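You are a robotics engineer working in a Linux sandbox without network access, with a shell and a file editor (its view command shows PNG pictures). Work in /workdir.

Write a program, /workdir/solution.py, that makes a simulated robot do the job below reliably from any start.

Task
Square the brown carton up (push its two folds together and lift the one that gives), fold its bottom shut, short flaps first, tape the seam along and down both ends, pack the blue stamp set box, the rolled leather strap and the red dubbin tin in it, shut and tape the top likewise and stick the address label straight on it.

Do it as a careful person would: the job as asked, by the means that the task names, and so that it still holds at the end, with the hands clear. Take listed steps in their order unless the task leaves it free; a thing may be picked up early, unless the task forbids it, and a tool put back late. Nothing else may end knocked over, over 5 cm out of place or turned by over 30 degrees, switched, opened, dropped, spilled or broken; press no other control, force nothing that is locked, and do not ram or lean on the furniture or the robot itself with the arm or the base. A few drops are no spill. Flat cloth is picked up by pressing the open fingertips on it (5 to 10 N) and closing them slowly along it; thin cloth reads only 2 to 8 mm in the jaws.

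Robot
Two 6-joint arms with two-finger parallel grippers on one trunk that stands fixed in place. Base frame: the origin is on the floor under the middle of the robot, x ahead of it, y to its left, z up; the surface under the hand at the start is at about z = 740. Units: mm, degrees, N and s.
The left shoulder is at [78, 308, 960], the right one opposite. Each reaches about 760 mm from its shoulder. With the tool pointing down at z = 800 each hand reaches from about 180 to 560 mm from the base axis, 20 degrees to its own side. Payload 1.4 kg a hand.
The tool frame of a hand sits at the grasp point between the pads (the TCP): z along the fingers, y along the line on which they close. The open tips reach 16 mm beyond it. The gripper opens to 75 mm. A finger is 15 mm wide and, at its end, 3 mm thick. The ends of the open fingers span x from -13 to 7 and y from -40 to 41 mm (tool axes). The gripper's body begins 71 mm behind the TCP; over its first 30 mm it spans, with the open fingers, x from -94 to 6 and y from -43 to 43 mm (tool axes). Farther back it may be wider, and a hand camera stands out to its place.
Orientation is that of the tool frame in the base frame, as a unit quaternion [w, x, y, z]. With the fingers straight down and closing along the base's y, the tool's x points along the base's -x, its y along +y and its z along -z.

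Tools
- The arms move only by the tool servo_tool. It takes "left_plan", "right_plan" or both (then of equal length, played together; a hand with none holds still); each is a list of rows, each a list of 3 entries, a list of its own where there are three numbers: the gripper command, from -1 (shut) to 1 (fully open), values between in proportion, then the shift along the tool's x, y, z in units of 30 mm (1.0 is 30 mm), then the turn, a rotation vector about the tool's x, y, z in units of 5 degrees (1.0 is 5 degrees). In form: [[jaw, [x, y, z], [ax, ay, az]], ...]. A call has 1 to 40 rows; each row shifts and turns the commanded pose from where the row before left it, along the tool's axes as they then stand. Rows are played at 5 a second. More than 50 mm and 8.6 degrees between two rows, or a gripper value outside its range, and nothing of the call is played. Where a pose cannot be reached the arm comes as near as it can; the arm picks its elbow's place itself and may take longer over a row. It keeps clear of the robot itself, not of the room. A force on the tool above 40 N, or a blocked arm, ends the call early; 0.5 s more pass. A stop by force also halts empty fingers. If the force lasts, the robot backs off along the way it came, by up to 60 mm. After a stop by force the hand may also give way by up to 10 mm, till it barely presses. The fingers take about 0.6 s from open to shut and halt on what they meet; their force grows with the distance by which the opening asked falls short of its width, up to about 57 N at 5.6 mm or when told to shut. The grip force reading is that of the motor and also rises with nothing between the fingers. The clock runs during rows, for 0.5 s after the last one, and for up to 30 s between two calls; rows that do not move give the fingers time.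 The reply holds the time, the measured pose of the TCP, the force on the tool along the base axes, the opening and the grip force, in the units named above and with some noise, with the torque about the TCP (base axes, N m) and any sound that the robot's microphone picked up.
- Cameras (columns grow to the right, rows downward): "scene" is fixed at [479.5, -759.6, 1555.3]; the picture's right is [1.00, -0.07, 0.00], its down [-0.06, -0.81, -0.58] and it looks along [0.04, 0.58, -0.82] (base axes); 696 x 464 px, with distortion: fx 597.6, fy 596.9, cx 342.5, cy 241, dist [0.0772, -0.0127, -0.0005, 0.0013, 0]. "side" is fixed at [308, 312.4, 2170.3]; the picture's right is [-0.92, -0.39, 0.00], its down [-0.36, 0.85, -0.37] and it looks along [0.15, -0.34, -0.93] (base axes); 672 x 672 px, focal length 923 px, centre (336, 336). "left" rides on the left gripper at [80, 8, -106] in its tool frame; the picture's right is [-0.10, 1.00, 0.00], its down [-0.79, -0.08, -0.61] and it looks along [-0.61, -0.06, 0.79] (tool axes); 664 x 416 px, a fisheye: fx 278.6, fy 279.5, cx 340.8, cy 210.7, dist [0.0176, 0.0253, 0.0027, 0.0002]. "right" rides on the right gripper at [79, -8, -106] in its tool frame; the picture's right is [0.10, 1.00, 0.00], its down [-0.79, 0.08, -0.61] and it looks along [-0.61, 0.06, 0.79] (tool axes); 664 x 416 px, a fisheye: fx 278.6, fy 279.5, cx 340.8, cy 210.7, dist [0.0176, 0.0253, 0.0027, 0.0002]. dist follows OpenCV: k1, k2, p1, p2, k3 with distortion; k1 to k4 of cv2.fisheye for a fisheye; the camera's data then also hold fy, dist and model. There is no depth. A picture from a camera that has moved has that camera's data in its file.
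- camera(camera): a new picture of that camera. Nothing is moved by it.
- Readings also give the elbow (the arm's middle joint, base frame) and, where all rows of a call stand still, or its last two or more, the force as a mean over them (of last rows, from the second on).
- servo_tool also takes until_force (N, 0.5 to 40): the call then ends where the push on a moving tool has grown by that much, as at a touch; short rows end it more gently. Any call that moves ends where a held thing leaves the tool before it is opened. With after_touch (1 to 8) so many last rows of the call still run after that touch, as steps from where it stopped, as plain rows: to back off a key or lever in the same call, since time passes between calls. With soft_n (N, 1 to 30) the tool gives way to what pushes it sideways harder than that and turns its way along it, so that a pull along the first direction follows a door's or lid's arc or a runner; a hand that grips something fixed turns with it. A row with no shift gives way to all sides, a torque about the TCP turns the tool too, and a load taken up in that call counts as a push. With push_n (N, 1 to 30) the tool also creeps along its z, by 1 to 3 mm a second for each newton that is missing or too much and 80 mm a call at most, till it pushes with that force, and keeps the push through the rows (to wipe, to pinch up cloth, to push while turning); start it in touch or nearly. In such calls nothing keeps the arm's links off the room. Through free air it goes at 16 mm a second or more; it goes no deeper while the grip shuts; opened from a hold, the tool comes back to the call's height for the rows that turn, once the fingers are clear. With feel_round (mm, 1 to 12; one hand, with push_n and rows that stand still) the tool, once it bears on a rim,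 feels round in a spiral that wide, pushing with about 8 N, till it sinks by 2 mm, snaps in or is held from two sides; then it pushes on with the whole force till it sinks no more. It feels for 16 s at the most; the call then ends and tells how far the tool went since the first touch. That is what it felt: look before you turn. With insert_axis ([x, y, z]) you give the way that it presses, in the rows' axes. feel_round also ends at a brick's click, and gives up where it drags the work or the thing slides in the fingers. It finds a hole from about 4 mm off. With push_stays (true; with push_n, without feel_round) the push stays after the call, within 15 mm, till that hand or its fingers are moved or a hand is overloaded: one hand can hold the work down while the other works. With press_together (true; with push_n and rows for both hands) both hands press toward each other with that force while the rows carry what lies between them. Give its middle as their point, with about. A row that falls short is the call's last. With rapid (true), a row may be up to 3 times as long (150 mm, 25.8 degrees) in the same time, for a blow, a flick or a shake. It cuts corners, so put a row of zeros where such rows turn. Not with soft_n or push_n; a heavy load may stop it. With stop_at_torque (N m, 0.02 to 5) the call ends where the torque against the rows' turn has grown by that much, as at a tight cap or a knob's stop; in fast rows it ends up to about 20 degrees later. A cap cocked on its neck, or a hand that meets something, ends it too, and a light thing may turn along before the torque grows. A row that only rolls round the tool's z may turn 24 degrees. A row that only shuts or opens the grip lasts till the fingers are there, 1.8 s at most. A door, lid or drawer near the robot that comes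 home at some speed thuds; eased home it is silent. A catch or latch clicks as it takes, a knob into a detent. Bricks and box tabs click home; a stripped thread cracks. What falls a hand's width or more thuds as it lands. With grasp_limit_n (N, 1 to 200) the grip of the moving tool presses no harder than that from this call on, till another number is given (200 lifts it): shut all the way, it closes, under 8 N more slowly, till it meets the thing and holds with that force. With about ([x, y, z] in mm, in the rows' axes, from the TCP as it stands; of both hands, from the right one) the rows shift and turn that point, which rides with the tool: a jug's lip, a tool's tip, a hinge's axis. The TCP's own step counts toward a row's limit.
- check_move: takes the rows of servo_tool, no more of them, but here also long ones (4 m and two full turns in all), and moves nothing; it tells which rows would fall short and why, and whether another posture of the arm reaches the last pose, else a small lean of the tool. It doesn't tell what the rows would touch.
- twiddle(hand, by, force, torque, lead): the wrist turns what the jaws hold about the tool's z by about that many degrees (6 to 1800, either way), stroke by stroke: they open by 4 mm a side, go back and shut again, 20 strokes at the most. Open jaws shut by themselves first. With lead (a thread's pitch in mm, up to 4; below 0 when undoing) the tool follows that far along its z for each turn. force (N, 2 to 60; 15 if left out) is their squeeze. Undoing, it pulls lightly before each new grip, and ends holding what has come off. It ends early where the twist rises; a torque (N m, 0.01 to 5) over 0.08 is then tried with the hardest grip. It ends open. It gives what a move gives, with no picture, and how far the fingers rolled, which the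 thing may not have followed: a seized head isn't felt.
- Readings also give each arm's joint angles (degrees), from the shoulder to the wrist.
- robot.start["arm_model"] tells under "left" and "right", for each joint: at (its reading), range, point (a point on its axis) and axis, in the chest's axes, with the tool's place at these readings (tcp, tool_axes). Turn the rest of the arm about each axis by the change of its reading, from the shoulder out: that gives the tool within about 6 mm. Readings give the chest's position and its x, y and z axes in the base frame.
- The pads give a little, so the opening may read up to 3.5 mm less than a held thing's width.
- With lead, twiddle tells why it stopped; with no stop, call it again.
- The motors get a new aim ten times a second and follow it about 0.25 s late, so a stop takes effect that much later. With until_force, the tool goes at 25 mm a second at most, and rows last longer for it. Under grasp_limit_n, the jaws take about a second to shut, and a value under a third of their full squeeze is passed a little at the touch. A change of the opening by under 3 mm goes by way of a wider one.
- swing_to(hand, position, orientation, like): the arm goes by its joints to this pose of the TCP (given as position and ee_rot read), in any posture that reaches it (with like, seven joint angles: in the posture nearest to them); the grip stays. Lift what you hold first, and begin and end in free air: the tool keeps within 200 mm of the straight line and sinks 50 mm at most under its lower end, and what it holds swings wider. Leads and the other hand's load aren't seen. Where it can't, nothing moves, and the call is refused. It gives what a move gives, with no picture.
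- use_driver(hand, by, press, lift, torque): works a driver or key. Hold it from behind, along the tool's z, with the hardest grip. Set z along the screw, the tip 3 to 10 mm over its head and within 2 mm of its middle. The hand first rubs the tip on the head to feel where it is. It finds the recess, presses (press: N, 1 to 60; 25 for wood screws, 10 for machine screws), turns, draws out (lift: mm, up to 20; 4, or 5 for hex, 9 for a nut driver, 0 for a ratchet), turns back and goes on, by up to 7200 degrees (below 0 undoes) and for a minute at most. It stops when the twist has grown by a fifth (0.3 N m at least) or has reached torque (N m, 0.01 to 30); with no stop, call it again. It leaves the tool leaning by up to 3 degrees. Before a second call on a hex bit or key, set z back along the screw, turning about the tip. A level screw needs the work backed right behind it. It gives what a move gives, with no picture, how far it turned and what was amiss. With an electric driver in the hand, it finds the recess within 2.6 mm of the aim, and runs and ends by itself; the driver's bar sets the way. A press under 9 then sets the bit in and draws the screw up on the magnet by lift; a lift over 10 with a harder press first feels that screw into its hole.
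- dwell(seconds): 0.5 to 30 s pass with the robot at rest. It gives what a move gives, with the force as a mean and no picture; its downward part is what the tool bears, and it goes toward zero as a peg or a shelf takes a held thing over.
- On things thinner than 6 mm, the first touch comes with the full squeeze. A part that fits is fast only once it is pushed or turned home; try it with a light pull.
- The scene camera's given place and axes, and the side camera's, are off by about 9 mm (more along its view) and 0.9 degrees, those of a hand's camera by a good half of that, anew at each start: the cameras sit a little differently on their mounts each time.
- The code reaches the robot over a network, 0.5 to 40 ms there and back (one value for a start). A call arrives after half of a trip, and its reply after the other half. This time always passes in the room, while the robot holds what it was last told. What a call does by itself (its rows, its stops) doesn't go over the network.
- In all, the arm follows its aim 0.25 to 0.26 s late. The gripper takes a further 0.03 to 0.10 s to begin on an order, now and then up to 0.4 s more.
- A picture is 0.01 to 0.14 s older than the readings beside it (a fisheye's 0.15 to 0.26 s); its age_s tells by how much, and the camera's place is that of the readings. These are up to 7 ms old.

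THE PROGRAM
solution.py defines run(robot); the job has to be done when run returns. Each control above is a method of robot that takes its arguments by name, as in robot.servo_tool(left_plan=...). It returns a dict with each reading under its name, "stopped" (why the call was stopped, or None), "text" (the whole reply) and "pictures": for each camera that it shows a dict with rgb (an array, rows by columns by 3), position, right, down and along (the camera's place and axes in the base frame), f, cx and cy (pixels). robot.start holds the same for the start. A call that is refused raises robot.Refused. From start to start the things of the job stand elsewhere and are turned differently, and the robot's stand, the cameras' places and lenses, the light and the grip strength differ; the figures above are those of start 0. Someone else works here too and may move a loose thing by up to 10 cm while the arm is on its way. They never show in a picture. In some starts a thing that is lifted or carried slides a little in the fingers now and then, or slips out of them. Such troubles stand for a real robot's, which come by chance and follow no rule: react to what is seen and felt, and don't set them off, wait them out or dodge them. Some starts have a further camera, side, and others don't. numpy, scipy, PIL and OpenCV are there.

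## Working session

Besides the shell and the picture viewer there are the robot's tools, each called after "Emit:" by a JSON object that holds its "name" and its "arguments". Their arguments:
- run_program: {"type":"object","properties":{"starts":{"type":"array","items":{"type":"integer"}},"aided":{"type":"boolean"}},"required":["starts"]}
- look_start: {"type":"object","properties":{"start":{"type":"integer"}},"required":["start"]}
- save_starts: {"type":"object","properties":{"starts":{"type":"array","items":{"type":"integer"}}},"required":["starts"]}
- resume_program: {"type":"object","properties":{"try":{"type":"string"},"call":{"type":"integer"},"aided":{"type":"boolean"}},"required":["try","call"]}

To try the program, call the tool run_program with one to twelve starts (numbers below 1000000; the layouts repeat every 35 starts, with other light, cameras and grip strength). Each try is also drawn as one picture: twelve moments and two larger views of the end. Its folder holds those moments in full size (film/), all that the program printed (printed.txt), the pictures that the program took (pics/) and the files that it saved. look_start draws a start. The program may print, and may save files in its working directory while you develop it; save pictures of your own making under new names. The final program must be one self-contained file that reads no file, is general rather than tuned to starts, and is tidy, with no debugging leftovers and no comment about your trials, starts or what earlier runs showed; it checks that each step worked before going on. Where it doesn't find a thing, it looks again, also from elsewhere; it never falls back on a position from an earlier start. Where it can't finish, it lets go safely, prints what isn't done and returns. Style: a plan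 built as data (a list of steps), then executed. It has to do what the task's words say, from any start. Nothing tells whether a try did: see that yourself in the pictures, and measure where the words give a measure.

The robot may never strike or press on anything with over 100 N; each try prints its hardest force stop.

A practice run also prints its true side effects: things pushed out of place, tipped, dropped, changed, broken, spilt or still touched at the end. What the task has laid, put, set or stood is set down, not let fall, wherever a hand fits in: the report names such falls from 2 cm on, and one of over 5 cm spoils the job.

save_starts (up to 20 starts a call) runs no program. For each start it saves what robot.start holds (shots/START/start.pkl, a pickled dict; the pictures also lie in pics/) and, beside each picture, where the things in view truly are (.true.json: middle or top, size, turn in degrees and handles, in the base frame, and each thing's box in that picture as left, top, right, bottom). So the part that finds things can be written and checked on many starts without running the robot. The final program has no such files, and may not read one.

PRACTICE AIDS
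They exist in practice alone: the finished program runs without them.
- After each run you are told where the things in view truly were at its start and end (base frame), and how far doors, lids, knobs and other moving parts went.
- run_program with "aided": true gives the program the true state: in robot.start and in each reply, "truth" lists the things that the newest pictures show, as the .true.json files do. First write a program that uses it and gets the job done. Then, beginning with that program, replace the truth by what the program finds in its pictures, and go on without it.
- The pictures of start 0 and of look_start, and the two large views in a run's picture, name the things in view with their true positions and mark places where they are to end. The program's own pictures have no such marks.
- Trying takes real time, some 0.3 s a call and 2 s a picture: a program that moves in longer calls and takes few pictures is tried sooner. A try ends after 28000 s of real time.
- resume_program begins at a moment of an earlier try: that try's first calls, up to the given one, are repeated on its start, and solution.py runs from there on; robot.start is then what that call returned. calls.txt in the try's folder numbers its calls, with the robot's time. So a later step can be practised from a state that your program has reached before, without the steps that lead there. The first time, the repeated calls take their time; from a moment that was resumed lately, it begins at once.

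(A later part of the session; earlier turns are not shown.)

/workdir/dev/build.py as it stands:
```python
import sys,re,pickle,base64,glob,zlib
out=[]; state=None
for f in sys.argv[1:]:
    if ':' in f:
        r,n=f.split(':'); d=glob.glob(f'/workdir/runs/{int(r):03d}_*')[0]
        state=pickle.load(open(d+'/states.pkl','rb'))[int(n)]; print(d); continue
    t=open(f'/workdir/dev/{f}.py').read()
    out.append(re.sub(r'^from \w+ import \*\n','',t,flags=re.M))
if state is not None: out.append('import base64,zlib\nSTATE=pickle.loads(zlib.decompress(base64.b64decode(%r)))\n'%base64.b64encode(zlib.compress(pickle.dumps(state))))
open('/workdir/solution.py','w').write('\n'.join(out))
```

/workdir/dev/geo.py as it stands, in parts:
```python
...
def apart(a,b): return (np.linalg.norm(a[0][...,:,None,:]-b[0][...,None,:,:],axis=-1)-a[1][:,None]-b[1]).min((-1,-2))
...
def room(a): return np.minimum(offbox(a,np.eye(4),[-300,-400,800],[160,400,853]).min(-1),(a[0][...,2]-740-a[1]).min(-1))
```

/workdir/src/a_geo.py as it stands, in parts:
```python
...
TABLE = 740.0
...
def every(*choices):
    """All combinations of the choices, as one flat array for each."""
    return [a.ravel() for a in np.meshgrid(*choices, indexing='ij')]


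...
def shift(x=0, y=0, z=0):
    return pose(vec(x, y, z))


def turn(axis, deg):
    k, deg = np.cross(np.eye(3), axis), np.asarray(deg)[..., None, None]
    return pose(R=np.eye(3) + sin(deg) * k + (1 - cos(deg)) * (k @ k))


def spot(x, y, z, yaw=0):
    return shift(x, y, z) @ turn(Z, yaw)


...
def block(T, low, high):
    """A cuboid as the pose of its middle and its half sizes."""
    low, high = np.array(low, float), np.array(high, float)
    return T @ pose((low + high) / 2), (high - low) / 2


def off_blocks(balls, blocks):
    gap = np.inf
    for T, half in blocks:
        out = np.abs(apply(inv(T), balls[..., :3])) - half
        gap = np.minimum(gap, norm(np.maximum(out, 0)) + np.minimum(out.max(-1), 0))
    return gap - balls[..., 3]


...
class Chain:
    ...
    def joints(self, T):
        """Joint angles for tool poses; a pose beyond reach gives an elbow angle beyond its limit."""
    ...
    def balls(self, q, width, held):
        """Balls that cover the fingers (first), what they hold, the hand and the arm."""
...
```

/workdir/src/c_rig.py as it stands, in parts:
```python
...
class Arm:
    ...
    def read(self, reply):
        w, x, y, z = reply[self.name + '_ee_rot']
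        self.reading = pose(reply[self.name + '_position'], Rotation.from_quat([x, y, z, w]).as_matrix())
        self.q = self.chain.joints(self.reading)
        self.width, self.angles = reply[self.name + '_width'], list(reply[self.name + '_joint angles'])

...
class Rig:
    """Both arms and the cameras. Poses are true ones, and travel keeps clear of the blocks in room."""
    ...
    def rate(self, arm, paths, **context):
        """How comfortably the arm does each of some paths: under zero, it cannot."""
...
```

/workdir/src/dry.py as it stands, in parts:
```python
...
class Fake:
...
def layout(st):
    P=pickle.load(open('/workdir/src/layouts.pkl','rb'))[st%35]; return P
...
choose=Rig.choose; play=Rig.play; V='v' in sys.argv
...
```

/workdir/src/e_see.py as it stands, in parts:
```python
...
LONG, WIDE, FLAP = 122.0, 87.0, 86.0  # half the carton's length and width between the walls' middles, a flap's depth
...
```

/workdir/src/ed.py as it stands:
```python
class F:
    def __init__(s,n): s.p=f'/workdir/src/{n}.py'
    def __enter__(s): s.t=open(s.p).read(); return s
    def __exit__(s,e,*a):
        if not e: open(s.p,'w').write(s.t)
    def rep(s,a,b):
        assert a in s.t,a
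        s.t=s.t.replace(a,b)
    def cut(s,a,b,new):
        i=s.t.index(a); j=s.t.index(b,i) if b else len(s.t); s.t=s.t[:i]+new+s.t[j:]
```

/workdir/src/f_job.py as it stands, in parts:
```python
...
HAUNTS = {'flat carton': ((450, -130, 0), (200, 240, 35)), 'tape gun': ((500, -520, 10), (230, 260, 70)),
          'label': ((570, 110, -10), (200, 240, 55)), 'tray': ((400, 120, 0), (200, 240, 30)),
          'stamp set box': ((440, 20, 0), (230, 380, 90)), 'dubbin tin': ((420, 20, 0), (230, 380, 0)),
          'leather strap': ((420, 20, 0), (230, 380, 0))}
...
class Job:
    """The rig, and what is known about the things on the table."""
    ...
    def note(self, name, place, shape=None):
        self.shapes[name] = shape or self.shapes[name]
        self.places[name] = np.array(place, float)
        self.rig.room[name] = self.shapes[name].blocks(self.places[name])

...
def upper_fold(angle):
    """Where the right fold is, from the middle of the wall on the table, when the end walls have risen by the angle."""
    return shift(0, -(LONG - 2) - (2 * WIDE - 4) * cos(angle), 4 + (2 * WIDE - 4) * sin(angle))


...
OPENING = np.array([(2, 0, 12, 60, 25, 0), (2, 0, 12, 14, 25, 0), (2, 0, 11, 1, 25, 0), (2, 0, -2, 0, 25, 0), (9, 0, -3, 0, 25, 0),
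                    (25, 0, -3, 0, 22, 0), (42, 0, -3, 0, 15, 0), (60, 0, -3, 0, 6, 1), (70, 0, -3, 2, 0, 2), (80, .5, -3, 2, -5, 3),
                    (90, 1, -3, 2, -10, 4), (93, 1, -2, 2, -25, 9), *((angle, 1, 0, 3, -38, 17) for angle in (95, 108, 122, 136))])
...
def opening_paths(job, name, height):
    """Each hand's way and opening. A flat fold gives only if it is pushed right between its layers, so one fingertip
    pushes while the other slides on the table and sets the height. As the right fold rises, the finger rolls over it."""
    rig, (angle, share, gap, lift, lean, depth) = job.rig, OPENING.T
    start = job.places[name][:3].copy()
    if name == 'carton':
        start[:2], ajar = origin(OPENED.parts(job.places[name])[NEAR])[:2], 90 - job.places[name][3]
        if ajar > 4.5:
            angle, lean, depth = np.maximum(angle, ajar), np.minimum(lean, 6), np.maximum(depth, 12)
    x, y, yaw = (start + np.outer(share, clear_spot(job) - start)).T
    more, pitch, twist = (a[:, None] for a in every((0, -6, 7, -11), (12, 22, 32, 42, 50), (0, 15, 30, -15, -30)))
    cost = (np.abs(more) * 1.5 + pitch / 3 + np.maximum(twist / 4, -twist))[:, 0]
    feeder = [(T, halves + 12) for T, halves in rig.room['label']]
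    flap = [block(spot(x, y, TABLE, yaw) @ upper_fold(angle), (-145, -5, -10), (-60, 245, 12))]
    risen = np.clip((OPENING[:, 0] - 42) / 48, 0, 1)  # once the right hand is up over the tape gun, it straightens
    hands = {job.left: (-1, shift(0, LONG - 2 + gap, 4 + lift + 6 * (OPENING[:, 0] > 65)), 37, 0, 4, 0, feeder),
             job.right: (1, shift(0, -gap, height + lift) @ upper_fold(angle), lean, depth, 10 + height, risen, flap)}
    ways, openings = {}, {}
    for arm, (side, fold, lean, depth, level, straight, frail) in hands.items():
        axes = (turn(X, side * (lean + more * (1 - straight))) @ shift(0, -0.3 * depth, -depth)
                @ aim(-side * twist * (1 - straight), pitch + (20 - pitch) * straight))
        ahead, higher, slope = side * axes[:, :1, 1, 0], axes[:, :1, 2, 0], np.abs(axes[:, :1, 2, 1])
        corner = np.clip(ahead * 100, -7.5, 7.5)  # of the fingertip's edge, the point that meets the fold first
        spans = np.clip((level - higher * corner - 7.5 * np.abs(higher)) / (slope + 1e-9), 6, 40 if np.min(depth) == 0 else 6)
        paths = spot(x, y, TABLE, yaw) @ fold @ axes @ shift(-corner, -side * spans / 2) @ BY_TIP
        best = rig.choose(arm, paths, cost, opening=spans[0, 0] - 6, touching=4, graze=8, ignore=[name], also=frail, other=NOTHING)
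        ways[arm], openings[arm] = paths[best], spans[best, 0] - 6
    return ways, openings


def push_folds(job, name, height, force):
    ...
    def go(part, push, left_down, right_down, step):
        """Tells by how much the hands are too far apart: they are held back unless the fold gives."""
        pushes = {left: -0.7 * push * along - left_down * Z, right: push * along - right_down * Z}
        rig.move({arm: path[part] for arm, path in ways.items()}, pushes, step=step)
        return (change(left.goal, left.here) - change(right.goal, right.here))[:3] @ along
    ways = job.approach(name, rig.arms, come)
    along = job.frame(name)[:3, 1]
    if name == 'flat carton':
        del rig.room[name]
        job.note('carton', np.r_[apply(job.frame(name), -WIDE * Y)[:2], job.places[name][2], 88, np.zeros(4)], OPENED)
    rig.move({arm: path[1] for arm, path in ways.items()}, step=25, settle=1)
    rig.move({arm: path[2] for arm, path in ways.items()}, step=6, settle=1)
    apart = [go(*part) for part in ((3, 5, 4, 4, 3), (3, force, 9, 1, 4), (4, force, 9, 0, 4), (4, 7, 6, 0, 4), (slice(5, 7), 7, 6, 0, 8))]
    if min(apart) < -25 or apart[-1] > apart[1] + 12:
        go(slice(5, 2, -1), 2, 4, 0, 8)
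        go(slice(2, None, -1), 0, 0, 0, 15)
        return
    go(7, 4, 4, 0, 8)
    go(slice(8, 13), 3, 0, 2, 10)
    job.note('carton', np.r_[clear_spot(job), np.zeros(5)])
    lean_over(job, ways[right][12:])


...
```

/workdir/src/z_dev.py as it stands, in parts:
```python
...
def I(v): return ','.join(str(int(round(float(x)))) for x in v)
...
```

```bash
cd /workdir && sed -n 140,160p src/a_geo.py; cat src/dry.py | head -70; cat src/dryall.sh; cat src/lib.py
```

```text
# -------------------------------------------------------------------------------------------------- arm model

FINGERTIP = np.array([-2.0, 0, 16])
BY_TIP = pose(-FINGERTIP)
FURNITURE = {'table': [block(np.eye(4), (150, -1000, 500), (1200, 1000, TABLE))],
             'shelf': [block(np.eye(4), (-300, -400, 800), (160, 400, 853))],
             'shoulders': [block(shift(y=y), (0, -60, 853), (122, 60, 1005)) for y in (300, -300)],
             'board': [block(shift(690, 0, TABLE) @ turn(Y, 20), (0, -550, 0), (200, -40, 320))]}
FINGER_BALLS = np.array([(x, side * y, z, r, side) for x, y, z, r in (
    (-2, 0, 10, 6), (-9, 1, -8, 10), (-8, 5, -32, 13), (-35, 5, -32, 13), (-9, 11, -60, 15), (-45, 11, -60, 15), (-83, 11, -60, 15))
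    for side in (1, -1)], float)
PALM_BALLS = np.array([(x, y, -82, 18) for x in (-14, -44, -74) for y in (26, -26)]
                      + [(x, y, -78, 9) for x in (-1, -87) for y in (36, -36)]
                      + [(-44, 0, -125, 32), (80, 0, -115, 27), (30, 0, -122, 12)], float)


class Chain:
    """Kinematics of one arm, with joint angles counted from the posture in which the hand points straight ahead."""

    def __init__(self, model, chest):
        joints, neutral = [0, 1, 3, 4, 5, 6], np.array([0, 0, 90, 0, 90, 0])
# dry.py START.. : the plan on a kinematic stand-in with perfect sight
from lib import *
sys.path.insert(0,'/workdir/dev'); from lay import truth
import traceback,time
class Fake:
    class Refused(Exception): pass
    def __init__(s,st):
        s.start=pickle.load(open(f'/workdir/shots/{st}/start.pkl','rb')); s.t=0
        s.T={h:Arm(h,s.start).reading for h in('left','right')}; s.w={h:75 for h in s.T}
    def out(s):
        d={'stopped':None,'heard':'rip, '*12+'snap'}; s.t+=.5
        for h,T in s.T.items():
            x,y,z,w=Rotation.from_matrix(T[:3,:3]).as_quat(); d.update({h+'_position':T[:3,3],h+'_ee_rot':[w,x,y,z],h+'_width':s.w[h]})
        return d
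    def servo_tool(s,**k):
        for h in s.T:
            for j,p,r in k.get(h+'_plan',[]):
                assert norm(np.array(p))<50/30 and norm(np.array(r))<8.6/5 and -1<=j<=1
                s.T[h]=s.T[h]@nudge(np.eye(4),np.r_[np.array(p)*30,np.array(r)*5]); s.w[h]=(j+1)*37.5
        s.t+=max(len(k.get(h+'_plan',[])) for h in s.T)/5
        return s.out()
    def dwell(s,seconds): s.t+=seconds-.5; return s.out()
def layout(st):
    P=pickle.load(open('/workdir/src/layouts.pkl','rb'))[st%35]; return P
def search(s,name,views,guess,reach,tries=0,least=0):
    s.note(name,s.places.get(name,s.lay.get(name))); return True
Job.search=search; Rig.look=lambda s,*a,**k:[]; S.calibrate=lambda *a:[99]; S.STIFFNESS=S.STIFFNESS*1e4; S.FRICTION=S.FRICTION*0
HARD=('reach','room','free way')
def req(c,m):
    if not c and any(h in m for h in HARD): raise Failed(m)
S.require=req
exec(open('/workdir/src/dry_extra.py').read())
choose=Rig.choose; play=Rig.play; V='v' in sys.argv
def choose2(s,arm,paths,cost=0,**c):
    try: k=choose(s,arm,paths,cost,**c)
    except Failed:
        e=s.rate(arm,paths,**c); k=e.argmax(); q=arm.joints(paths[k])
        if V: print('    best',k,round(e[k]),'slack',I(arm.chain.slack(q)),'gap',I(s.gaps(arm,q,**c).min(-1)),[n for n in [*s.room,'also','arm'] if n not in c.get('ignore',())][s.gaps(arm,q,**c).min(0).argmin()],(''))
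        raise
    f=traceback.extract_stack()[-2]; e=s.rate(arm,paths[k:k+1],**c)[0]
    if e<s.worst.get('ease',(99,))[0]: s.worst['ease']=(round(e),arm.name[0],f.name)
    if V and f.name!='watch': print('    choose',f.name,arm.name,k,'of',len(paths),'ease',round(s.rate(arm,paths[k:k+1],**c)[0]))
    return k
def play2(s,paths,*a,**k):
    f=[f for f in traceback.extract_stack()[:-1] if f.name not in('move','jaws','settle')][-1]
    Q={arm:arm.joints(np.array(p)) for arm,p in paths.items()}; B={arm:arm.balls(Q.get(arm),arm.opening) for arm in s.arms}
    for arm,q in Q.items():
        for key,val in (('slack',arm.chain.slack(q).min()),('arms',off_balls(B[arm],B[s.other(arm)]).min()),('room',off_blocks(B[arm][:,-22:],[b for n,g in s.room.items() if n!='carton' for b in g]).min())):
            if val<s.worst.get(key,(99,))[0]: s.worst[key]=(round(val),arm.name[0],f.lineno)
    play(s,paths,*a,**k)
Rig.choose=choose2; Rig.play=play2
for st in [int(a) for a in sys.argv[1:] if a.isdigit()]:
    r=Fake(st); job=Job(r); job.lay=layout(st); o=[]; t0=time.time()
    try:
        for k,(name,step,*args) in enumerate((PLAN+TIDYING)[:int(os.environ.get('N',99))]):
            job.rig.worst={}; step(job,*args); w=job.rig.worst
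            if V: print(k,name,round(r.t),w)
            o+=[f'{k}:{n}{v}' for n,v in w.items() if v[0]<{'slack':1,'arms':3,'room':1,'ease':1}[n]]
        print(st,'ok',round(r.t),'s cpu',round(time.time()-t0),*o)
    except Exception as e: print(st,'FAIL',k,repr(e),[f'{f.name}:{f.lineno}' for f in traceback.extract_tb(e.__traceback__)[1:] if f.name[-1]!='2'],*o)
cd /workdir; (python3 src/dry.py $(seq 0 17) > /tmp/o1 2>&1 & python3 src/dry.py $(seq 18 34) >/tmp/o2 2>&1; wait); cat /tmp/o1 /tmp/o2 | grep -E "FAIL|\(-" | sed "s/'move:[0-9]*', 'play:[0-9]*', //; s/, 'req:[0-9]*'//; s/'//g" | cut -c1-170 | head -${1:-14}; cat /tmp/o1 /tmp/o2 | grep -c " ok "
import sys,glob,pickle,os
sys.path.insert(0,'/workdir')
import solution as S
from solution import *
from mont import mont
S.register()
def rundir(r):
    if r=='-': return max(glob.glob('/workdir/runs/*'))
    r,_,s=r.partition('.'); return glob.glob(f'/workdir/runs/{int(r):03d}_start{s or "*"}')[0]
def unpack(d):
    v=View.__new__(View); v.__dict__.update(d); v.rgb=cv2.imdecode(d['png'],1); return v
def logs(r):
    L,F=pickle.load(open(rundir(r)+'/log.pkl','rb')); return {d['n']:d for d in L},F
def state(r,k): return pickle.loads(pickle.load(open(rundir(r)+'/states.pkl','rb'))[k][1])[2]
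def draw(v,fits):
    im=v.rgb[...,::-1].copy()
    for s,x in fits:
        uv,ok=v.project(s.outline(x)); ok&=s.showing(x,v)>0
        for p in uv[ok][::2]: cv2.circle(im,tuple(int(a) for a in np.round(p*8)),7,(0,255,0),-1,cv2.LINE_AA,3)
    return im
```

```bash
cd /workdir/src && cat > _e.py <<'EOF'
from ed import *
with F('f_job') as f:
    f.rep("""    feeder = [(T, halves + 12) for T, halves in rig.room['label']]
    flap = [block(spot(x, y, TABLE, yaw) @ upper_fold(angle), (-145, -5, -10), (-60, 245, 12))]
""","""    feeder = [(T, halves + 12) for T, halves in rig.room['label']]
    long_flap = block(spot(x, y, TABLE, yaw) @ upper_fold(angle), (-145, -5, -10), (-60, 245, 12))
    short_flap = block(spot(x, y, TABLE + 4, yaw) @ shift(y=LONG) @ turn(X, -np.minimum(angle, 93)), (-150, -175, -10), (-60, -20, 14))
""")
    f.rep("37, 0, 4, 0, feeder),","37, 0, 4, 0, [*feeder, short_flap]),")
    f.rep("10 + height, risen, flap)}","10 + height, risen, [long_flap])}")
EOF
python3 _e.py; cd ..; python3 src/build.py retry=1 trace=1-19; cat > /tmp/t.py <<'EOF'
import sys; sys.argv=['x']; sys.path.insert(0,'/workdir/src')
exec(open('/workdir/src/dry.py').read().split("for st in [int")[0])
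more, pitch, twist = every((0, -6, 7, -11), (12, 22, 32, 42, 50), (0, 15, 30, -15, -30))
def ch(s,arm,paths,cost=0,**c):
    k=choose(s,arm,paths,cost,**c)
    if arm.name=='left':
        c0=dict(c,also=c['also'][:-1]); k0=choose(s,arm,paths,cost,**c0)
        e=lambda k,c: round(s.rate(arm,paths[k:k+1],**c)[0])
        print(st,'old',more[k0],pitch[k0],twist[k0],e(k0,c0),e(k0,c),'| new',more[k],pitch[k],twist[k],e(k,c0),e(k,c))
    return k
Rig.choose=ch
for st in range(35):
    r=Fake(st); job=Job(r); job.lay=layout(st)
    for n in HAUNTS: job.note(n,job.lay[n])
    try: opening_paths(job,'flat carton',0)
    except Failed as e: print(st,e)
EOF
python3 /tmp/t.py
```

```text
0 old 0 32 0 8 5 | new 0 32 0 8 5
1 old 0 32 30 19 -27 | new 0 32 0 3 3
2 old 0 42 15 23 -26 | new 0 12 0 5 5
3 old 0 32 15 24 -23 | new 0 22 0 14 14
4 old 0 50 30 17 -22 | new -11 22 0 3 3
5 old 0 22 15 17 -8 | new 0 22 0 11 11
6 old 0 42 15 6 -26 | new -11 22 -30 -3 -3
7 old 0 12 0 22 22 | new 0 12 0 22 22
8 old 0 12 0 7 7 | new 0 12 0 7 7
9 old 0 12 0 11 11 | new 0 12 0 11 11
10 old -11 50 15 7 -25 | new -11 32 0 -8 -8
11 old 0 50 15 11 -25 | new -6 32 0 -4 -4
12 old -6 50 30 23 -24 | new -11 22 0 2 2
13 old 0 22 0 2 2 | new 0 22 0 2 2
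14 old 0 22 0 8 8 | new 0 22 0 8 8
15 old 0 50 30 24 -22 | new -11 22 0 5 3
16 old 0 12 0 19 19 | new 0 12 0 19 19
17 old 0 32 15 11 -23 | new -11 22 0 6 3
18 old 0 32 15 17 -23 | new 0 32 0 8 5
19 old -11 50 15 12 -25 | new -11 32 0 -8 -8
20 old 0 12 0 15 15 | new 0 12 0 15 15
21 old 0 42 30 25 -30 | new -11 22 -15 5 5
22 old 0 12 0 13 13 | new 0 12 0 13 13
23 old 0 50 15 9 -25 | new -11 12 -30 3 3
24 old 0 22 0 3 3 | new 0 22 0 3 3
25 old 0 22 0 4 4 | new 0 22 0 4 4
26 old 0 42 30 20 -30 | new -11 22 0 4 3
27 old 0 22 0 5 5 | new 0 22 0 5 5
28 old 0 12 0 14 14 | new 0 12 0 14 14
29 old 0 12 0 5 5 | new 0 12 0 5 5
30 old 0 50 30 21 -22 | new -11 12 -15 9 9
31 old 0 12 0 3 3 | new 0 12 0 3 3
32 old 0 42 15 6 -26 | new -11 22 -15 5 5
33 old 0 22 0 14 14 | new 0 22 0 14 14
34 old 0 12 15 12 7 | new 0 22 0 10 10
```

```bash
cd /workdir; cat > /tmp/t.py <<'EOF'
import sys; sys.argv=['x']; sys.path.insert(0,'/workdir/src')
exec(open('/workdir/src/dry.py').read().split("for st in [int")[0])
more, pitch, twist = every((0, -6, 7, -11), (12, 22, 32, 42, 50), (0, 15, 30, -15, -30))
def ch(s,arm,paths,cost=0,**c):
    k=choose(s,arm,paths,cost,**c)
    if arm.name=='left':
        c0=dict(c,also=c['also'][:-1]); k0=choose(s,arm,paths,cost,**c0)
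        g=off_blocks(arm.balls(arm.joints(paths[k0]),c['opening'])[:,4:],c['also'][-1:]).min(-1)+12
        print(st,'old',more[k0],pitch[k0],twist[k0],I(g[5:12]))
    return k
Rig.choose=ch
print(OPENING[5:12,0])
for st in (2,3,6,10,11,19,21,23,12,4,1,15,26):
    r=Fake(st); job=Job(r); job.lay=layout(st)
    for n in HAUNTS: job.note(n,job.lay[n])
    try: opening_paths(job,'flat carton',0)
    except Failed as e: print(st,e)
EOF
python3 /tmp/t.py
```

```text
[25. 42. 60. 70. 80. 90. 93.]
2 old 0 42 15 22,12,-3,-9,-21,-22,-19
3 old 0 32 15 45,36,20,12,-1,-16,-19
6 old 0 42 15 22,12,-3,-9,-21,-22,-19
10 old -11 50 15 -3,-16,-21,-19,-10,-12,-9
11 old 0 50 15 3,-8,-21,-21,-17,-16,-17
19 old -11 50 15 -3,-16,-21,-19,-10,-12,-9
21 old 0 42 30 30,9,-16,-26,-10,-9,-11
23 old 0 50 15 3,-8,-21,-21,-17,-8,-11
12 old -6 50 30 3,-19,-10,0,-9,-12,-20
4 old 0 50 30 10,-11,-18,-7,-6,-9,-9
1 old 0 32 30 52,34,8,-5,-23,-13,-8
15 old 0 50 30 10,-11,-18,-7,-6,-8,-8
26 old 0 42 30 30,9,-16,-26,-10,-9,-11
```

```bash
cd /workdir/src && cat > _e.py <<'EOF'
from ed import *
with F('f_job') as f:
    f.rep("-np.minimum(angle, 93)), (-150, -175, -10), (-60, -20, 14))","-np.minimum(angle, 62)), (-140, -170, -6), (-60, -20, 6))")
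    f.rep("(12, 22, 32, 42, 50), (0, 15, 30, -15, -30)))","(12, 22, 32, 42, 50), (0, 7, 15, 30, -15, -30)))")
    f.rep("""    if min(apart) < -25 or apart[-1] > apart[1] + 12:
        go(slice(5, 2, -1), 2, 4, 0, 8)
        go(slice(2, None, -1), 0, 0, 0, 15)
        return
    go(7, 4, 4, 0, 8)
""","""    if min(apart) < -25 or apart[-1] > apart[1] + 12 or go(7, 4, 4, 0, 8) > apart[1] + 20:
        go(slice(5, 2, -1), 2, 4, 0, 8)
        go(slice(2, None, -1), 0, 0, 0, 15)
        return
""")
EOF
python3 _e.py; cd ..; python3 src/build.py retry=1 trace=1-19; cat > /tmp/t.py <<'EOF'
import sys; sys.argv=['x']; sys.path.insert(0,'/workdir/src')
exec(open('/workdir/src/dry.py').read().split("for st in [int")[0])
more, pitch, twist = every((0, -6, 7, -11), (12, 22, 32, 42, 50), (0, 7,15, 30, -15, -30))
def ch(s,arm,paths,cost=0,**c):
    k=choose(s,arm,paths,cost,**c)
    if arm.name=='left':
        B=arm.balls(arm.joints(paths[k]),c['opening'])[:,4:]
        print(st,more[k],pitch[k],twist[k],'flap',round(off_blocks(B,c['also'][-1:]).min()+4),'feeder',round(off_blocks(B,s.room['label']).min()),end=' | ')
    return k
Rig.choose=ch
for st in range(35):
    r=Fake(st); job=Job(r); job.lay=layout(st)
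    for n in HAUNTS: job.note(n,job.lay[n])
    try: opening_paths(job,'flat carton',0)
    except Failed as e: print(st,e)
EOF
python3 /tmp/t.py
```

```text
0 0 32 0 flap 34 feeder 13 | 1 0 32 15 flap 20 feeder 26 | 2 -6 22 15 flap 36 feeder 35 | 3 0 32 15 flap 20 feeder 38 | 4 0 32 15 flap 20 feeder 10 | 5 0 22 15 flap 42 feeder 31 | 6 -11 32 15 flap 9 feeder 11 | 7 0 12 0 flap 63 feeder 77 | 8 0 12 0 flap 63 feeder 13 | 9 0 12 0 flap 63 feeder 32 | 10 -6 42 15 flap -8 feeder 3 | 11 -11 42 7 flap -1 feeder 16 | 12 -11 42 0 flap 9 feeder 24 | 13 0 22 0 flap 54 feeder 19 | 14 0 22 0 flap 54 feeder 12 | 15 0 42 7 flap 5 feeder 12 | 16 0 12 0 flap 63 feeder 52 | 17 0 32 7 flap 28 feeder 17 | 18 0 32 7 flap 28 feeder 24 | 19 -11 42 7 flap -1 feeder 11 | 20 0 12 0 flap 63 feeder 32 | 21 0 42 7 flap 5 feeder 27 | 22 0 12 0 flap 63 feeder 18 | 23 -11 32 0 flap 29 feeder 14 | 24 0 22 0 flap 54 feeder 16 | 25 0 22 0 flap 54 feeder 14 | 26 0 32 7 flap 28 feeder 12 | 27 0 22 7 flap 48 feeder 11 | 28 0 12 0 flap 63 feeder 24 | 29 0 12 0 flap 63 feeder 21 | 30 -11 32 7 flap 20 feeder 21 | 31 0 12 0 flap 63 feeder 26 | 32 0 42 7 flap 5 feeder 22 | 33 0 22 0 flap 54 feeder 29 | 34 0 12 15 flap 62 feeder 19 | 
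```

```bash
cd /workdir; cat src/z_dev.py | cut -c1-260; cat src/sum.sh; cat src/h_plan.py
```

```text
from h_plan import *
import pickle, sys, types, base64, zlib, contextlib, traceback, time
np.set_printoptions(precision=1, suppress=True, linewidth=200)
def I(v): return ','.join(str(int(round(float(x)))) for x in v)
class Tap:
    def __init__(s, robot, n):
        s.r, s.start, s.Refused, s.n, s.truth, s.t = robot, robot.start, robot.Refused, n, {}, 0
    def __getattr__(s, name):
        def call(**k):
            r = getattr(s.r, name)(**k); s.n += 1; s.t = r.get('time', s.t)
            if name == 'camera': s.truth.update({t['name']: t for t in r.get('truth', [])})
            else: s.last = r
            if set(str(r.get('heard') or '').replace(',', ' ').split()) - {'rip'}: print('   ', s.n, 'heard', r['heard'])
            if r.get('stopped'): print('   ', s.n, 'STOP', r['stopped'])
            for key in r:
                if 'out of reach' in key:
                    print('   ', s.n, key[:10], r[key])
            return r
        return call
LOG, FITS, STATES, VERBOSE, JOB = [], [], {}, 1, []
def tell(tap):
    out = []
    for k, t in sorted(tap.truth.items()):
        if 'now' in t:
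            if abs(t['now']) > 2 and abs(t['now']-90) > 1.5 and k[13:] not in ('back wall', 'right wall'): out.append(''.join(w[:2 if w == 'back' else 1] for w in k.split()[2:]) + '=%d' % t['now'])
        elif k == 'brown carton': out.append(f"{I(t['centre'])} y{t['yaw']:.0f} t{t['tilt']}")
    return ' '.join(out)
def pack_view(v):
    d = {k: getattr(v, k) for k in ('name', 'given', 'T', 'focal', 'centre', 'fisheye', 'dist', 'posture', 'arms', 'n')}
    d['png'] = cv2.imencode('.png', v.rgb)[1]; return d
def instrument():
    look, search, play, evidence = Rig.look, Job.search, Rig.play, Shape.evidence
    def look2(s, *a, **k):
        s.robot.truth = {}; V = look(s, *a, **k)
        for i, v in enumerate(V): v.n = s.robot.n - len(V) + 1 + i; LOG.append({**pack_view(v), 'truth': dict(s.robot.truth)})
        return V
    def evidence2(s, x, views):
        e = evidence(s, x, views); FITS.append((s, x, [v.n for v in views], e))
        return e
    def search2(s, name, *a, **k):
        n0 = len(FITS); ok = search(s, name, *a, **k)
        if len(FITS) == n0: print('  see', name, 'hidden'); return ok
        f = max(FITS[n0:], key=lambda f: min(1.5 * f[3][0], f[3][1]) if f[0].marks else f[3][0])
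        if VERBOSE or not ok or f[3][0] < .45: print('  see', s.rig.robot.n, name, I(f[1]), 'ev', *[I(np.array(f[3][:1 + bool(f[0].marks)]) * 100) for f in FITS[n0:]], '' if ok else 'NO', *(['|', tell(s.rig.robot)] if name == 'carton' else [])); return ok
    def play2(s, paths, *a, **k):
        try: play(s, paths, *a, **k)
        finally:
            if TRACE[0] <= s.step <= TRACE[1] and hasattr(s.robot, 'r') and 'last' in s.robot.__dict__:
                who = [f for f in traceback.extract_stack()[:-1] if f.name not in ('move', 'jaws', '<lambda>')][-1]
                if who.name not in ('settle', 'travel', 'survey') or who.name == 'settle' and len(s.right.held) == len(GUN_BALLS):
                    n = s.robot.n
                    if FILM:
                        fixed, s.fixed = s.fixed, {c: x for c, x in s.fixed.items() if c in FILM}; s.look(*[a for a in s.arms if a.name in FILM]); s.fixed = fixed
                    print('   ', n, who.name[:9], *[f"{a.name[0]} e{I(change(a.goal, a.here)) if len(a.held) != len(GUN_BALLS) or 'carton' not in JOB[0].places else 'R' + I(a.astray @ JOB[0].frame('carton')[:3, :3])} F{I(s.robot.last[a.name + '_ft_force'])} w{
    seat = seat_of_gun
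    def seat2(v, T):
        g = seat(v, T); print('  held', v.n, change(np.eye(4), inv(TAPING_GRASPS[0]) @ g)); return g
    globals()['seat_of_gun'] = seat2
    Rig.look, Job.search, Rig.play, Shape.evidence = look2, search2, play2, evidence2
def peek(job):
    rig=job.rig; fixed, rig.fixed = rig.fixed, {'scene': rig.fixed['scene']}; rig.look(); rig.fixed = fixed; return rig.robot.truth
class Held(Shape): pass
Arm.adrift = False
def register():
    m = sys.modules['sol'] = types.ModuleType('sol'); m.__dict__.update(globals())
    for c in list(globals().values()):
        if isinstance(c, type) and c.__module__ == Failed.__module__ and c is not Failed: c.__module__ = 'sol'
def run(robot):
    register(); instrument()
    with open('out.txt', 'w', buffering=1) as f, contextlib.redirect_stdout(f):
        if STATE:
            first, n, job = pickle.loads(zlib.decompress(base64.b64decode(STATE))); job.rig.robot = Tap(robot, n); job.shapes.update(SHAPES); [a.read(robot.start) for a in job.rig.arms]
            for k, v in dict(guises={}, holding={}, homes={'tape gun': job.gun_home[0]} if getattr(job, 'gun_home', 0) else {}).items(): job.__dict__.setdefault(k, v)
            job.guises.update({n: [s, *GUISES.get(n, ())] for n, s in SHAPES.items()})
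            if 'carton' in job.shapes:
                c = job.shapes['carton']; job.guises['carton'] = [s for s in (OPENED, BOTTOM_UP, ON_ITS_SIDE, UPRIGHT) if (s.lying, s.shut) == (c.lying, c.shut)]; job.shapes['carton'] = job.guises['carton'][0]
        else: first, job = 0, Job(Tap(robot, 0))
        tap = job.rig.robot; JOB.append(job)
        try:
            for k, (name, step, *args) in list(enumerate(PLAN + TIDYING))[first:LAST + 1]:
                job.rig.step = k
                if RETRY: require(carry_out(job, name, step, *args), 'gave up')
                else: step(job, *args)
                job.rig.wait(0.5); job.rig.robot = None; STATES[k + 1] = tap.n, pickle.dumps((k + 1, tap.n, job)); job.rig.robot = tap
                print(f'DONE {k} {name} call {tap.n} t={tap.t:.0f}')
        except Exception as e:
            print('FAIL', tap.n, repr(e), [f'{f.name}:{f.lineno}' for f in traceback.extract_tb(e.__traceback__)[1:]])
            job.rig.look(*job.rig.arms)
    pickle.dump((LOG, FITS), open('log.pkl', 'wb')); pickle.dump(STATES, open('states.pkl', 'wb'))
# short summary of the latest run: troubles, spies, last step
cd /workdir; date +%T; n=$(ls runs | tail -1 | cut -c1-3); for d in runs/${R:-$n}_*; do echo "== $d pushes $(grep -c 'push_fold' $d/out.txt) | $(grep DONE $d/out.txt | tail -1) |" $(grep -E 'spy' $d/out.txt | sed 's/  spy//; s/packed [0-9]* [0-9]*/p/; s/held [0-9]*//' | tr -s ' ' | tr '\n' ';'); grep -nE "Could|FAIL| NO|hidden|heard (thud|cr|cl)| row " $d/out.txt | cut -c1-${W:-150} | head -${T:-8}; done
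from g_job import *
# --------------------------------------------------------------------------------------------------- the plan


def clear_hands(job):
    for arm in job.rig.arms:
        job.rest(arm)


PLAN = [
    ('find the things', survey),
    ('square the carton up', square_up),
    ('lay the tape gun ready', bring_gun, GUN_STAND),
    ('stand the carton bottom up', put_carton, BOTTOM_UP, WORK),
    ('fold the bottom shut', fold_shut, WORK),
    ('tape the bottom', tape_seam),
    ('lay the carton on its side', put_carton, ON_ITS_SIDE, TURNING, 50),
    ('stand the carton upright', put_carton, UPRIGHT, PACKING),
    ('pack the stamp set box', pack, 'stamp set box'),
    ('pack the leather strap', pack, 'leather strap'),
    ('pack the dubbin tin', pack, 'dubbin tin'),
    ('fold the top shut', fold_shut, PACKING),
    ('tape the top', tape_seam),
    ('push the carton within easy reach', make_room),
    ('peel the label off', peel_label),
    ('lay the label on the top', lay_label),
    ('press the label down', press_label),
    ('see that the label sits straight', check_label),
]
TIDYING = [
    ('put the tape gun back', return_gun),
    ('take the hands clear', clear_hands),
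]


def recover(job, arm):
    """Frees a hand after a mishap: it lays down what it still holds, and what it has lost is noted as lost."""
    job.rig.wait(1)
    name = job.holding.get(arm)
    if name and arm.width < 10:
        job.let_go(arm)
        del job.rig.room[name]
    job.rig.withdraw(arm)
    if job.holding.get(arm) == 'tape gun':
        lay_gun(job, job.frame(name))
    elif arm in job.holding:
        set_down(job, arm, down_to(footing(job, job.places[name]) @ job.grasp[arm]))
    job.rest(arm)


def succeeds(job, what, action, *arguments):
    try:
        action(job, *arguments)
    except (Failed, job.rig.robot.Refused) as trouble:
        print(f'Could not {what}: {trouble}.')
        return False
    return True


def carry_out(job, what, step, *arguments):
    """Tries a step a few times."""
    for _ in range(5):
        if succeeds(job, what, step, *arguments):
            return True
        for arm in job.rig.arms[::-1]:
            any(succeeds(job, f'free the {arm.name} hand', recover, arm) for _ in range(3))
    return False


def run(robot):
    job, undone = Job(robot), []
    for step in PLAN:
        if undone or not carry_out(job, *step):
            undone.append(step[0])
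    for step in TIDYING:
        if not carry_out(job, *step):
            undone.append(step[0])
    print(f"Not done: {'; '.join(undone)}." if undone else 'The carton is packed, taped and labelled.')
```

Emit:
{"name": "run_program", "arguments": {"starts": [12,4,28,15], "aided": true}}

```text
start 12: the program ran to its end; ended at 993 s after 709 calls; force stops 1, the hardest at 40 N; side effects: none; picture: runs/100_start12/film.png
truly, at the start (base frame, mm): brown carton middle [434.0, -118.0, 742.0], turned -106.0 degrees; blue stamp set box middle [415.0, 169.0, 762.0], turned -93.0 degrees; brown carton inside top [391.0, -106.0, 828.0], turned -106.0 degrees; rolled leather strap middle [330.0, 217.0, 760.0], turned -93.0 degrees; red dubbin tin middle [325.0, 131.0, 764.0], turned -93.0 degrees; address label middle [559.0, 151.0, 815.0], turned -128.0 degrees; brown carton left bottom flap middle [357.0, -60.0, 749.0], turned to 0.0 degrees (shut 90.0, open 0.0); brown carton front bottom flap middle [344.0, -92.0, 742.0], turned to 0.0 degrees (shut 90.0, open 0.0); brown carton back bottom flap middle [298.0, -256.0, 752.0], turned to 0.0 degrees (shut 90.0, open 0.0); brown carton left wall middle [444.0, -84.0, 749.0], turned to 2.0 degrees (shut 90.0, open 0.0); brown carton back wall middle [389.0, -281.0, 752.0], turned to 178.0 degrees (shut 90.0, open 0.0); brown carton left top flap middle [530.0, -108.0, 749.0], turned to 0.0 degrees (shut 90.0, open 0.0); brown carton front top flap middle [525.0, -143.0, 742.0], turned to 0.0 degrees (shut 90.0, open 0.0); prize tray middle [370.0, 172.0, 746.0], turned -93.0 degrees; brown carton back top flap middle [479.0, -306.0, 752.0], turned to 0.0 degrees (shut 90.0, open 0.0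); label feeder middle [580.0, 135.0, 777.0], turned -128.0 degrees
truly, at the end (base frame, mm): brown carton middle [518.0, -166.0, 792.0], turned -63.0 degrees; address label middle [476.0, -187.0, 845.0], turned -153.0 degrees; brown carton back top flap middle [403.0, -226.0, 843.0], turned to 89.9 degrees (shut 90.0, open 0.0); brown carton back wall middle [364.0, -246.0, 792.0], turned to 90.6 degrees (shut 90.0, open 0.0); brown carton right top flap middle [476.0, -276.0, 839.0], turned to 90.0 degrees (shut 90.0, open 0.0); brown carton right wall middle [496.0, -315.0, 792.0], turned to 89.4 degrees (shut 90.0, open 0.0); red tape gun middle [526.0, -480.0, 769.0], turned -29.0 degrees; prize tray middle [370.0, 172.0, 746.0], turned -93.0 degrees; brown carton front top flap middle [480.0, -186.0, 843.0], turned to 90.3 degrees (shut 90.0, open 0.0); brown carton left top flap middle [406.0, -136.0, 839.0], turned to 90.0 degrees (shut 90.0, open 0.0); brown carton left wall middle [386.0, -97.0, 792.0], turned to 89.4 degrees (shut 90.0, open 0.0)
truly, parts that move: brown carton left bottom flap turns from 90 (shut) to 0 (open) degrees: 0 at the start, 0 to 93.9 on the way, 89.7 at the end; brown carton front bottom flap turns from 90 (shut) to 0 (open) degrees: 0 at the start, 0 to 90.3 on the way, 90 at the end; brown carton back bottom flap turns from 90 (shut) to 0 (open) degrees: 0 at the start, 0 to 90.3 on the way, 90 at the end; brown carton left wall turns from 90 (shut) to 0 (open) degrees: 2 at the start, 2 to 135 on the way, 89.4 at the end; brown carton back wall turns from 90 (shut) to 0 (open) degrees: 178 at the start, 45 to 178 on the way, 90.6 at the end; brown carton left top flap turns from 90 (shut) to 0 (open) degrees: 0 at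 the start, 0 to 95.6 on the way, 90 at the end; brown carton front top flap turns from 90 (shut) to 0 (open) degrees: 0 at the start, -2 to 90.3 on the way, 90.3 at the end; brown carton back top flap turns from 90 (shut) to 0 (open) degrees: 0 at the start, -1 to 90.3 on the way, 89.9 at the end

start 4: the program ran to its end; ended at 911 s after 637 calls; force stops 0; side effects: none; picture: runs/100_start4/film.png
truly, at the start (base frame, mm): brown carton middle [477.0, -133.0, 742.0], turned -102.0 degrees; blue stamp set box middle [459.0, 113.0, 762.0], turned -85.0 degrees; brown carton inside top [433.0, -124.0, 828.0], turned -102.0 degrees; rolled leather strap middle [368.0, 148.0, 760.0], turned -85.0 degrees; red dubbin tin middle [376.0, 62.0, 764.0], turned -85.0 degrees; address label middle [630.0, 118.0, 815.0], turned -105.0 degrees; brown carton front bottom flap middle [385.0, -114.0, 742.0], turned to 0.0 degrees (shut 90.0, open 0.0); brown carton left bottom flap middle [396.0, -81.0, 749.0], turned to 0.0 degrees (shut 90.0, open 0.0); brown carton back bottom flap middle [351.0, -281.0, 752.0], turned to 0.0 degrees (shut 90.0, open 0.0); brown carton left wall middle [484.0, -99.0, 749.0], turned to 2.0 degrees (shut 90.0, open 0.0); brown carton right bottom flap middle [348.0, -316.0, 745.0], turned to -0.0 degrees (shut 90.0, open 0.0); brown carton back wall middle [443.0, -299.0, 752.0], turned to 178.0 degrees (shut 90.0, open 0.0); brown carton right wall middle [436.0, -334.0, 745.0], turned to 2.0 degrees (shut 90.0, open 0.0); brown carton left top flap middle [572.0, -117.0, 749.0], turned to 0.0 degrees (shut 90.0, open 0.0); brown carton front top flap middle [569.0, -152.0, 742.0], turned to 0.0 degrees (shut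 90.0, open 0.0); prize tray middle [414.0, 109.0, 746.0], turned -85.0 degrees
truly, at the end (base frame, mm): brown carton middle [518.0, -173.0, 792.0], turned -64.0 degrees; address label middle [479.0, -187.0, 845.0], turned -155.0 degrees; brown carton back top flap middle [402.0, -231.0, 843.0], turned to 89.9 degrees (shut 90.0, open 0.0); brown carton back wall middle [363.0, -250.0, 792.0], turned to 90.6 degrees (shut 90.0, open 0.0); brown carton right top flap middle [474.0, -282.0, 839.0], turned to 90.0 degrees (shut 90.0, open 0.0); brown carton right wall middle [493.0, -321.0, 792.0], turned to 89.4 degrees (shut 90.0, open 0.0); brown carton front top flap middle [480.0, -192.0, 843.0], turned to 90.3 degrees (shut 90.0, open 0.0); red tape gun middle [537.0, -551.0, 769.0], turned 11.0 degrees; brown carton left top flap middle [407.0, -140.0, 839.0], turned to 90.0 degrees (shut 90.0, open 0.0); prize tray middle [414.0, 109.0, 746.0], turned -85.0 degrees; brown carton left wall middle [388.0, -102.0, 792.0], turned to 89.4 degrees (shut 90.0, open 0.0)
truly, parts that move: brown carton front bottom flap turns from 90 (shut) to 0 (open) degrees: 0 at the start, 0 to 90.3 on the way, 90 at the end; brown carton left bottom flap turns from 90 (shut) to 0 (open) degrees: 0 at the start, 0 to 93.2 on the way, 89.7 at the end; brown carton back bottom flap turns from 90 (shut) to 0 (open) degrees: 0 at the start, 0 to 90.3 on the way, 90 at the end; brown carton left wall turns from 90 (shut) to 0 (open) degrees: 2 at the start, 2 to 135 on the way, 89.4 at the end; brown carton right bottom flap turns from 90 (shut) to 0 (open) degrees: -0 at the start, -0 to 100.6 on the way, 89.7 at the end; brown carton back wall turns from 90 (shut) to 0 (open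) degrees: 178 at the start, 45 to 178 on the way, 90.6 at the end; brown carton right wall turns from 90 (shut) to 0 (open) degrees: 2 at the start, 2 to 135 on the way, 89.4 at the end; brown carton left top flap turns from 90 (shut) to 0 (open) degrees: 0 at the start, 0 to 92.1 on the way, 90 at the end

start 28: the program ran to its end; ended at 906 s after 665 calls; force stops 0; side effects: none; picture: runs/100_start28/film.png
truly, at the start (base frame, mm): brown carton middle [420.0, -227.0, 742.0], turned -79.0 degrees; blue stamp set box middle [415.0, 21.0, 762.0], turned -85.0 degrees; brown carton inside top [376.0, -236.0, 828.0], turned -79.0 degrees; rolled leather strap middle [324.0, 56.0, 760.0], turned -85.0 degrees; red dubbin tin middle [332.0, -30.0, 764.0], turned -85.0 degrees; address label middle [560.0, 1.0, 815.0], turned -106.0 degrees; brown carton left bottom flap middle [325.0, -210.0, 749.0], turned to 0.0 degrees (shut 90.0, open 0.0); brown carton front bottom flap middle [328.0, -245.0, 742.0], turned to 0.0 degrees (shut 90.0, open 0.0); brown carton left wall middle [413.0, -193.0, 749.0], turned to 2.0 degrees (shut 90.0, open 0.0); brown carton left top flap middle [501.0, -175.0, 749.0], turned to 0.0 degrees (shut 90.0, open 0.0); brown carton back bottom flap middle [360.0, -412.0, 752.0], turned to 0.0 degrees (shut 90.0, open 0.0); prize tray middle [369.0, 17.0, 746.0], turned -85.0 degrees; brown carton front top flap middle [512.0, -209.0, 742.0], turned to 0.0 degrees (shut 90.0, open 0.0); brown carton back wall middle [452.0, -394.0, 752.0], turned to 178.0 degrees (shut 90.0, open 0.0); brown carton right bottom flap middle [371.0, -446.0, 745.0], turned to -0.0 degrees (shut 90.0, open 0.0); brown carton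 right wall middle [459.0, -429.0, 745.0], turned to 2.0 degrees (shut 90.0, open 0.0)
truly, at the end (base frame, mm): brown carton middle [523.0, -185.0, 792.0], turned -64.0 degrees; address label middle [481.0, -204.0, 845.0], turned -154.0 degrees; brown carton back top flap middle [406.0, -243.0, 843.0], turned to 89.9 degrees (shut 90.0, open 0.0); brown carton back wall middle [367.0, -262.0, 792.0], turned to 90.6 degrees (shut 90.0, open 0.0); brown carton right top flap middle [479.0, -295.0, 839.0], turned to 90.0 degrees (shut 90.0, open 0.0); brown carton right wall middle [498.0, -333.0, 792.0], turned to 89.4 degrees (shut 90.0, open 0.0); brown carton front top flap middle [484.0, -204.0, 843.0], turned to 90.3 degrees (shut 90.0, open 0.0); red tape gun middle [495.0, -599.0, 769.0], turned -11.0 degrees; brown carton left top flap middle [411.0, -153.0, 839.0], turned to 90.0 degrees (shut 90.0, open 0.0); brown carton left bottom flap middle [411.0, -153.0, 745.0], turned to 89.7 degrees (shut 90.0, open 0.0); brown carton left wall middle [391.0, -114.0, 792.0], turned to 89.4 degrees (shut 90.0, open 0.0)
truly, parts that move: brown carton left bottom flap turns from 90 (shut) to 0 (open) degrees: 0 at the start, 0 to 94.1 on the way, 89.7 at the end; brown carton front bottom flap turns from 90 (shut) to 0 (open) degrees: 0 at the start, 0 to 90.3 on the way, 90 at the end; brown carton left wall turns from 90 (shut) to 0 (open) degrees: 2 at the start, 2 to 135 on the way, 89.4 at the end; brown carton left top flap turns from 90 (shut) to 0 (open) degrees: 0 at the start, 0 to 93.8 on the way, 90 at the end; brown carton back bottom flap turns from 90 (shut) to 0 (open) degrees: 0 at the start, 0 to 90.3 on the way, 90 at the end; brown carton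 front top flap turns from 90 (shut) to 0 (open) degrees: 0 at the start, -1.8 to 90.3 on the way, 90.3 at the end; brown carton back wall turns from 90 (shut) to 0 (open) degrees: 178 at the start, 45 to 178 on the way, 90.6 at the end; brown carton right bottom flap turns from 90 (shut) to 0 (open) degrees: -0 at the start, -0 to 101.6 on the way, 89.7 at the end

start 15: the program ran to its end; ended at 930 s after 679 calls; force stops 0; side effects: none; picture: runs/100_start15/film.png
truly, at the start (base frame, mm): brown carton middle [485.0, -168.0, 742.0], turned -102.0 degrees; blue stamp set box middle [479.0, 125.0, 762.0], turned -90.0 degrees; brown carton inside top [442.0, -159.0, 828.0], turned -102.0 degrees; rolled leather strap middle [391.0, 168.0, 760.0], turned -90.0 degrees; red dubbin tin middle [391.0, 82.0, 764.0], turned -90.0 degrees; address label middle [606.0, 110.0, 815.0], turned -72.0 degrees; brown carton front bottom flap middle [394.0, -148.0, 742.0], turned to 0.0 degrees (shut 90.0, open 0.0); brown carton left bottom flap middle [405.0, -115.0, 749.0], turned to 0.0 degrees (shut 90.0, open 0.0); brown carton back bottom flap middle [357.0, -314.0, 752.0], turned to 0.0 degrees (shut 90.0, open 0.0); brown carton left wall middle [493.0, -134.0, 749.0], turned to 2.0 degrees (shut 90.0, open 0.0); brown carton right bottom flap middle [354.0, -349.0, 745.0], turned to -0.0 degrees (shut 90.0, open 0.0); brown carton back wall middle [449.0, -334.0, 752.0], turned to 178.0 degrees (shut 90.0, open 0.0); brown carton right wall middle [442.0, -369.0, 745.0], turned to 2.0 degrees (shut 90.0, open 0.0); brown carton left top flap middle [581.0, -153.0, 749.0], turned to 0.0 degrees (shut 90.0, open 0.0); brown carton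 front top flap middle [577.0, -188.0, 742.0], turned to 0.0 degrees (shut 90.0, open 0.0); brown carton back top flap middle [541.0, -354.0, 752.0], turned to 0.0 degrees (shut 90.0, open 0.0)
truly, at the end (base frame, mm): brown carton middle [532.0, -173.0, 792.0], turned -64.0 degrees; address label middle [490.0, -189.0, 845.0], turned -154.0 degrees; brown carton back top flap middle [416.0, -232.0, 843.0], turned to 89.9 degrees (shut 90.0, open 0.0); brown carton back wall middle [377.0, -251.0, 792.0], turned to 90.6 degrees (shut 90.0, open 0.0); brown carton right top flap middle [489.0, -282.0, 839.0], turned to 90.0 degrees (shut 90.0, open 0.0); brown carton right wall middle [508.0, -321.0, 792.0], turned to 89.4 degrees (shut 90.0, open 0.0); red tape gun middle [501.0, -577.0, 769.0], turned 6.0 degrees; brown carton front top flap middle [493.0, -192.0, 843.0], turned to 90.3 degrees (shut 90.0, open 0.0); brown carton left top flap middle [420.0, -141.0, 839.0], turned to 90.0 degrees (shut 90.0, open 0.0); prize tray middle [433.0, 125.0, 746.0], turned -90.0 degrees; brown carton left wall middle [400.0, -103.0, 792.0], turned to 89.4 degrees (shut 90.0, open 0.0)
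truly, parts that move: brown carton front bottom flap turns from 90 (shut) to 0 (open) degrees: 0 at the start, 0 to 90.3 on the way, 90 at the end; brown carton left bottom flap turns from 90 (shut) to 0 (open) degrees: 0 at the start, 0 to 96.1 on the way, 89.7 at the end; brown carton back bottom flap turns from 90 (shut) to 0 (open) degrees: 0 at the start, 0 to 90.3 on the way, 90 at the end; brown carton left wall turns from 90 (shut) to 0 (open) degrees: 2 at the start, 2 to 135 on the way, 89.4 at the end; brown carton right bottom flap turns from 90 (shut) to 0 (open) degrees: -0 at the start, -0 to 102.3 on the way, 89.7 at the end; brown carton back wall turns from 90 (shut) to 0 (open) degrees: 178 at the start, 45 to 178 on the way, 90.6 at the end; brown carton right wall turns from 90 (shut) to 0 (open) degrees: 2 at the start, 2 to 135 on the way, 89.4 at the end; brown carton left top flap turns from 90 (shut) to 0 (open) degrees: 0 at the start, 0 to 95.3 on the way, 90 at the end
```

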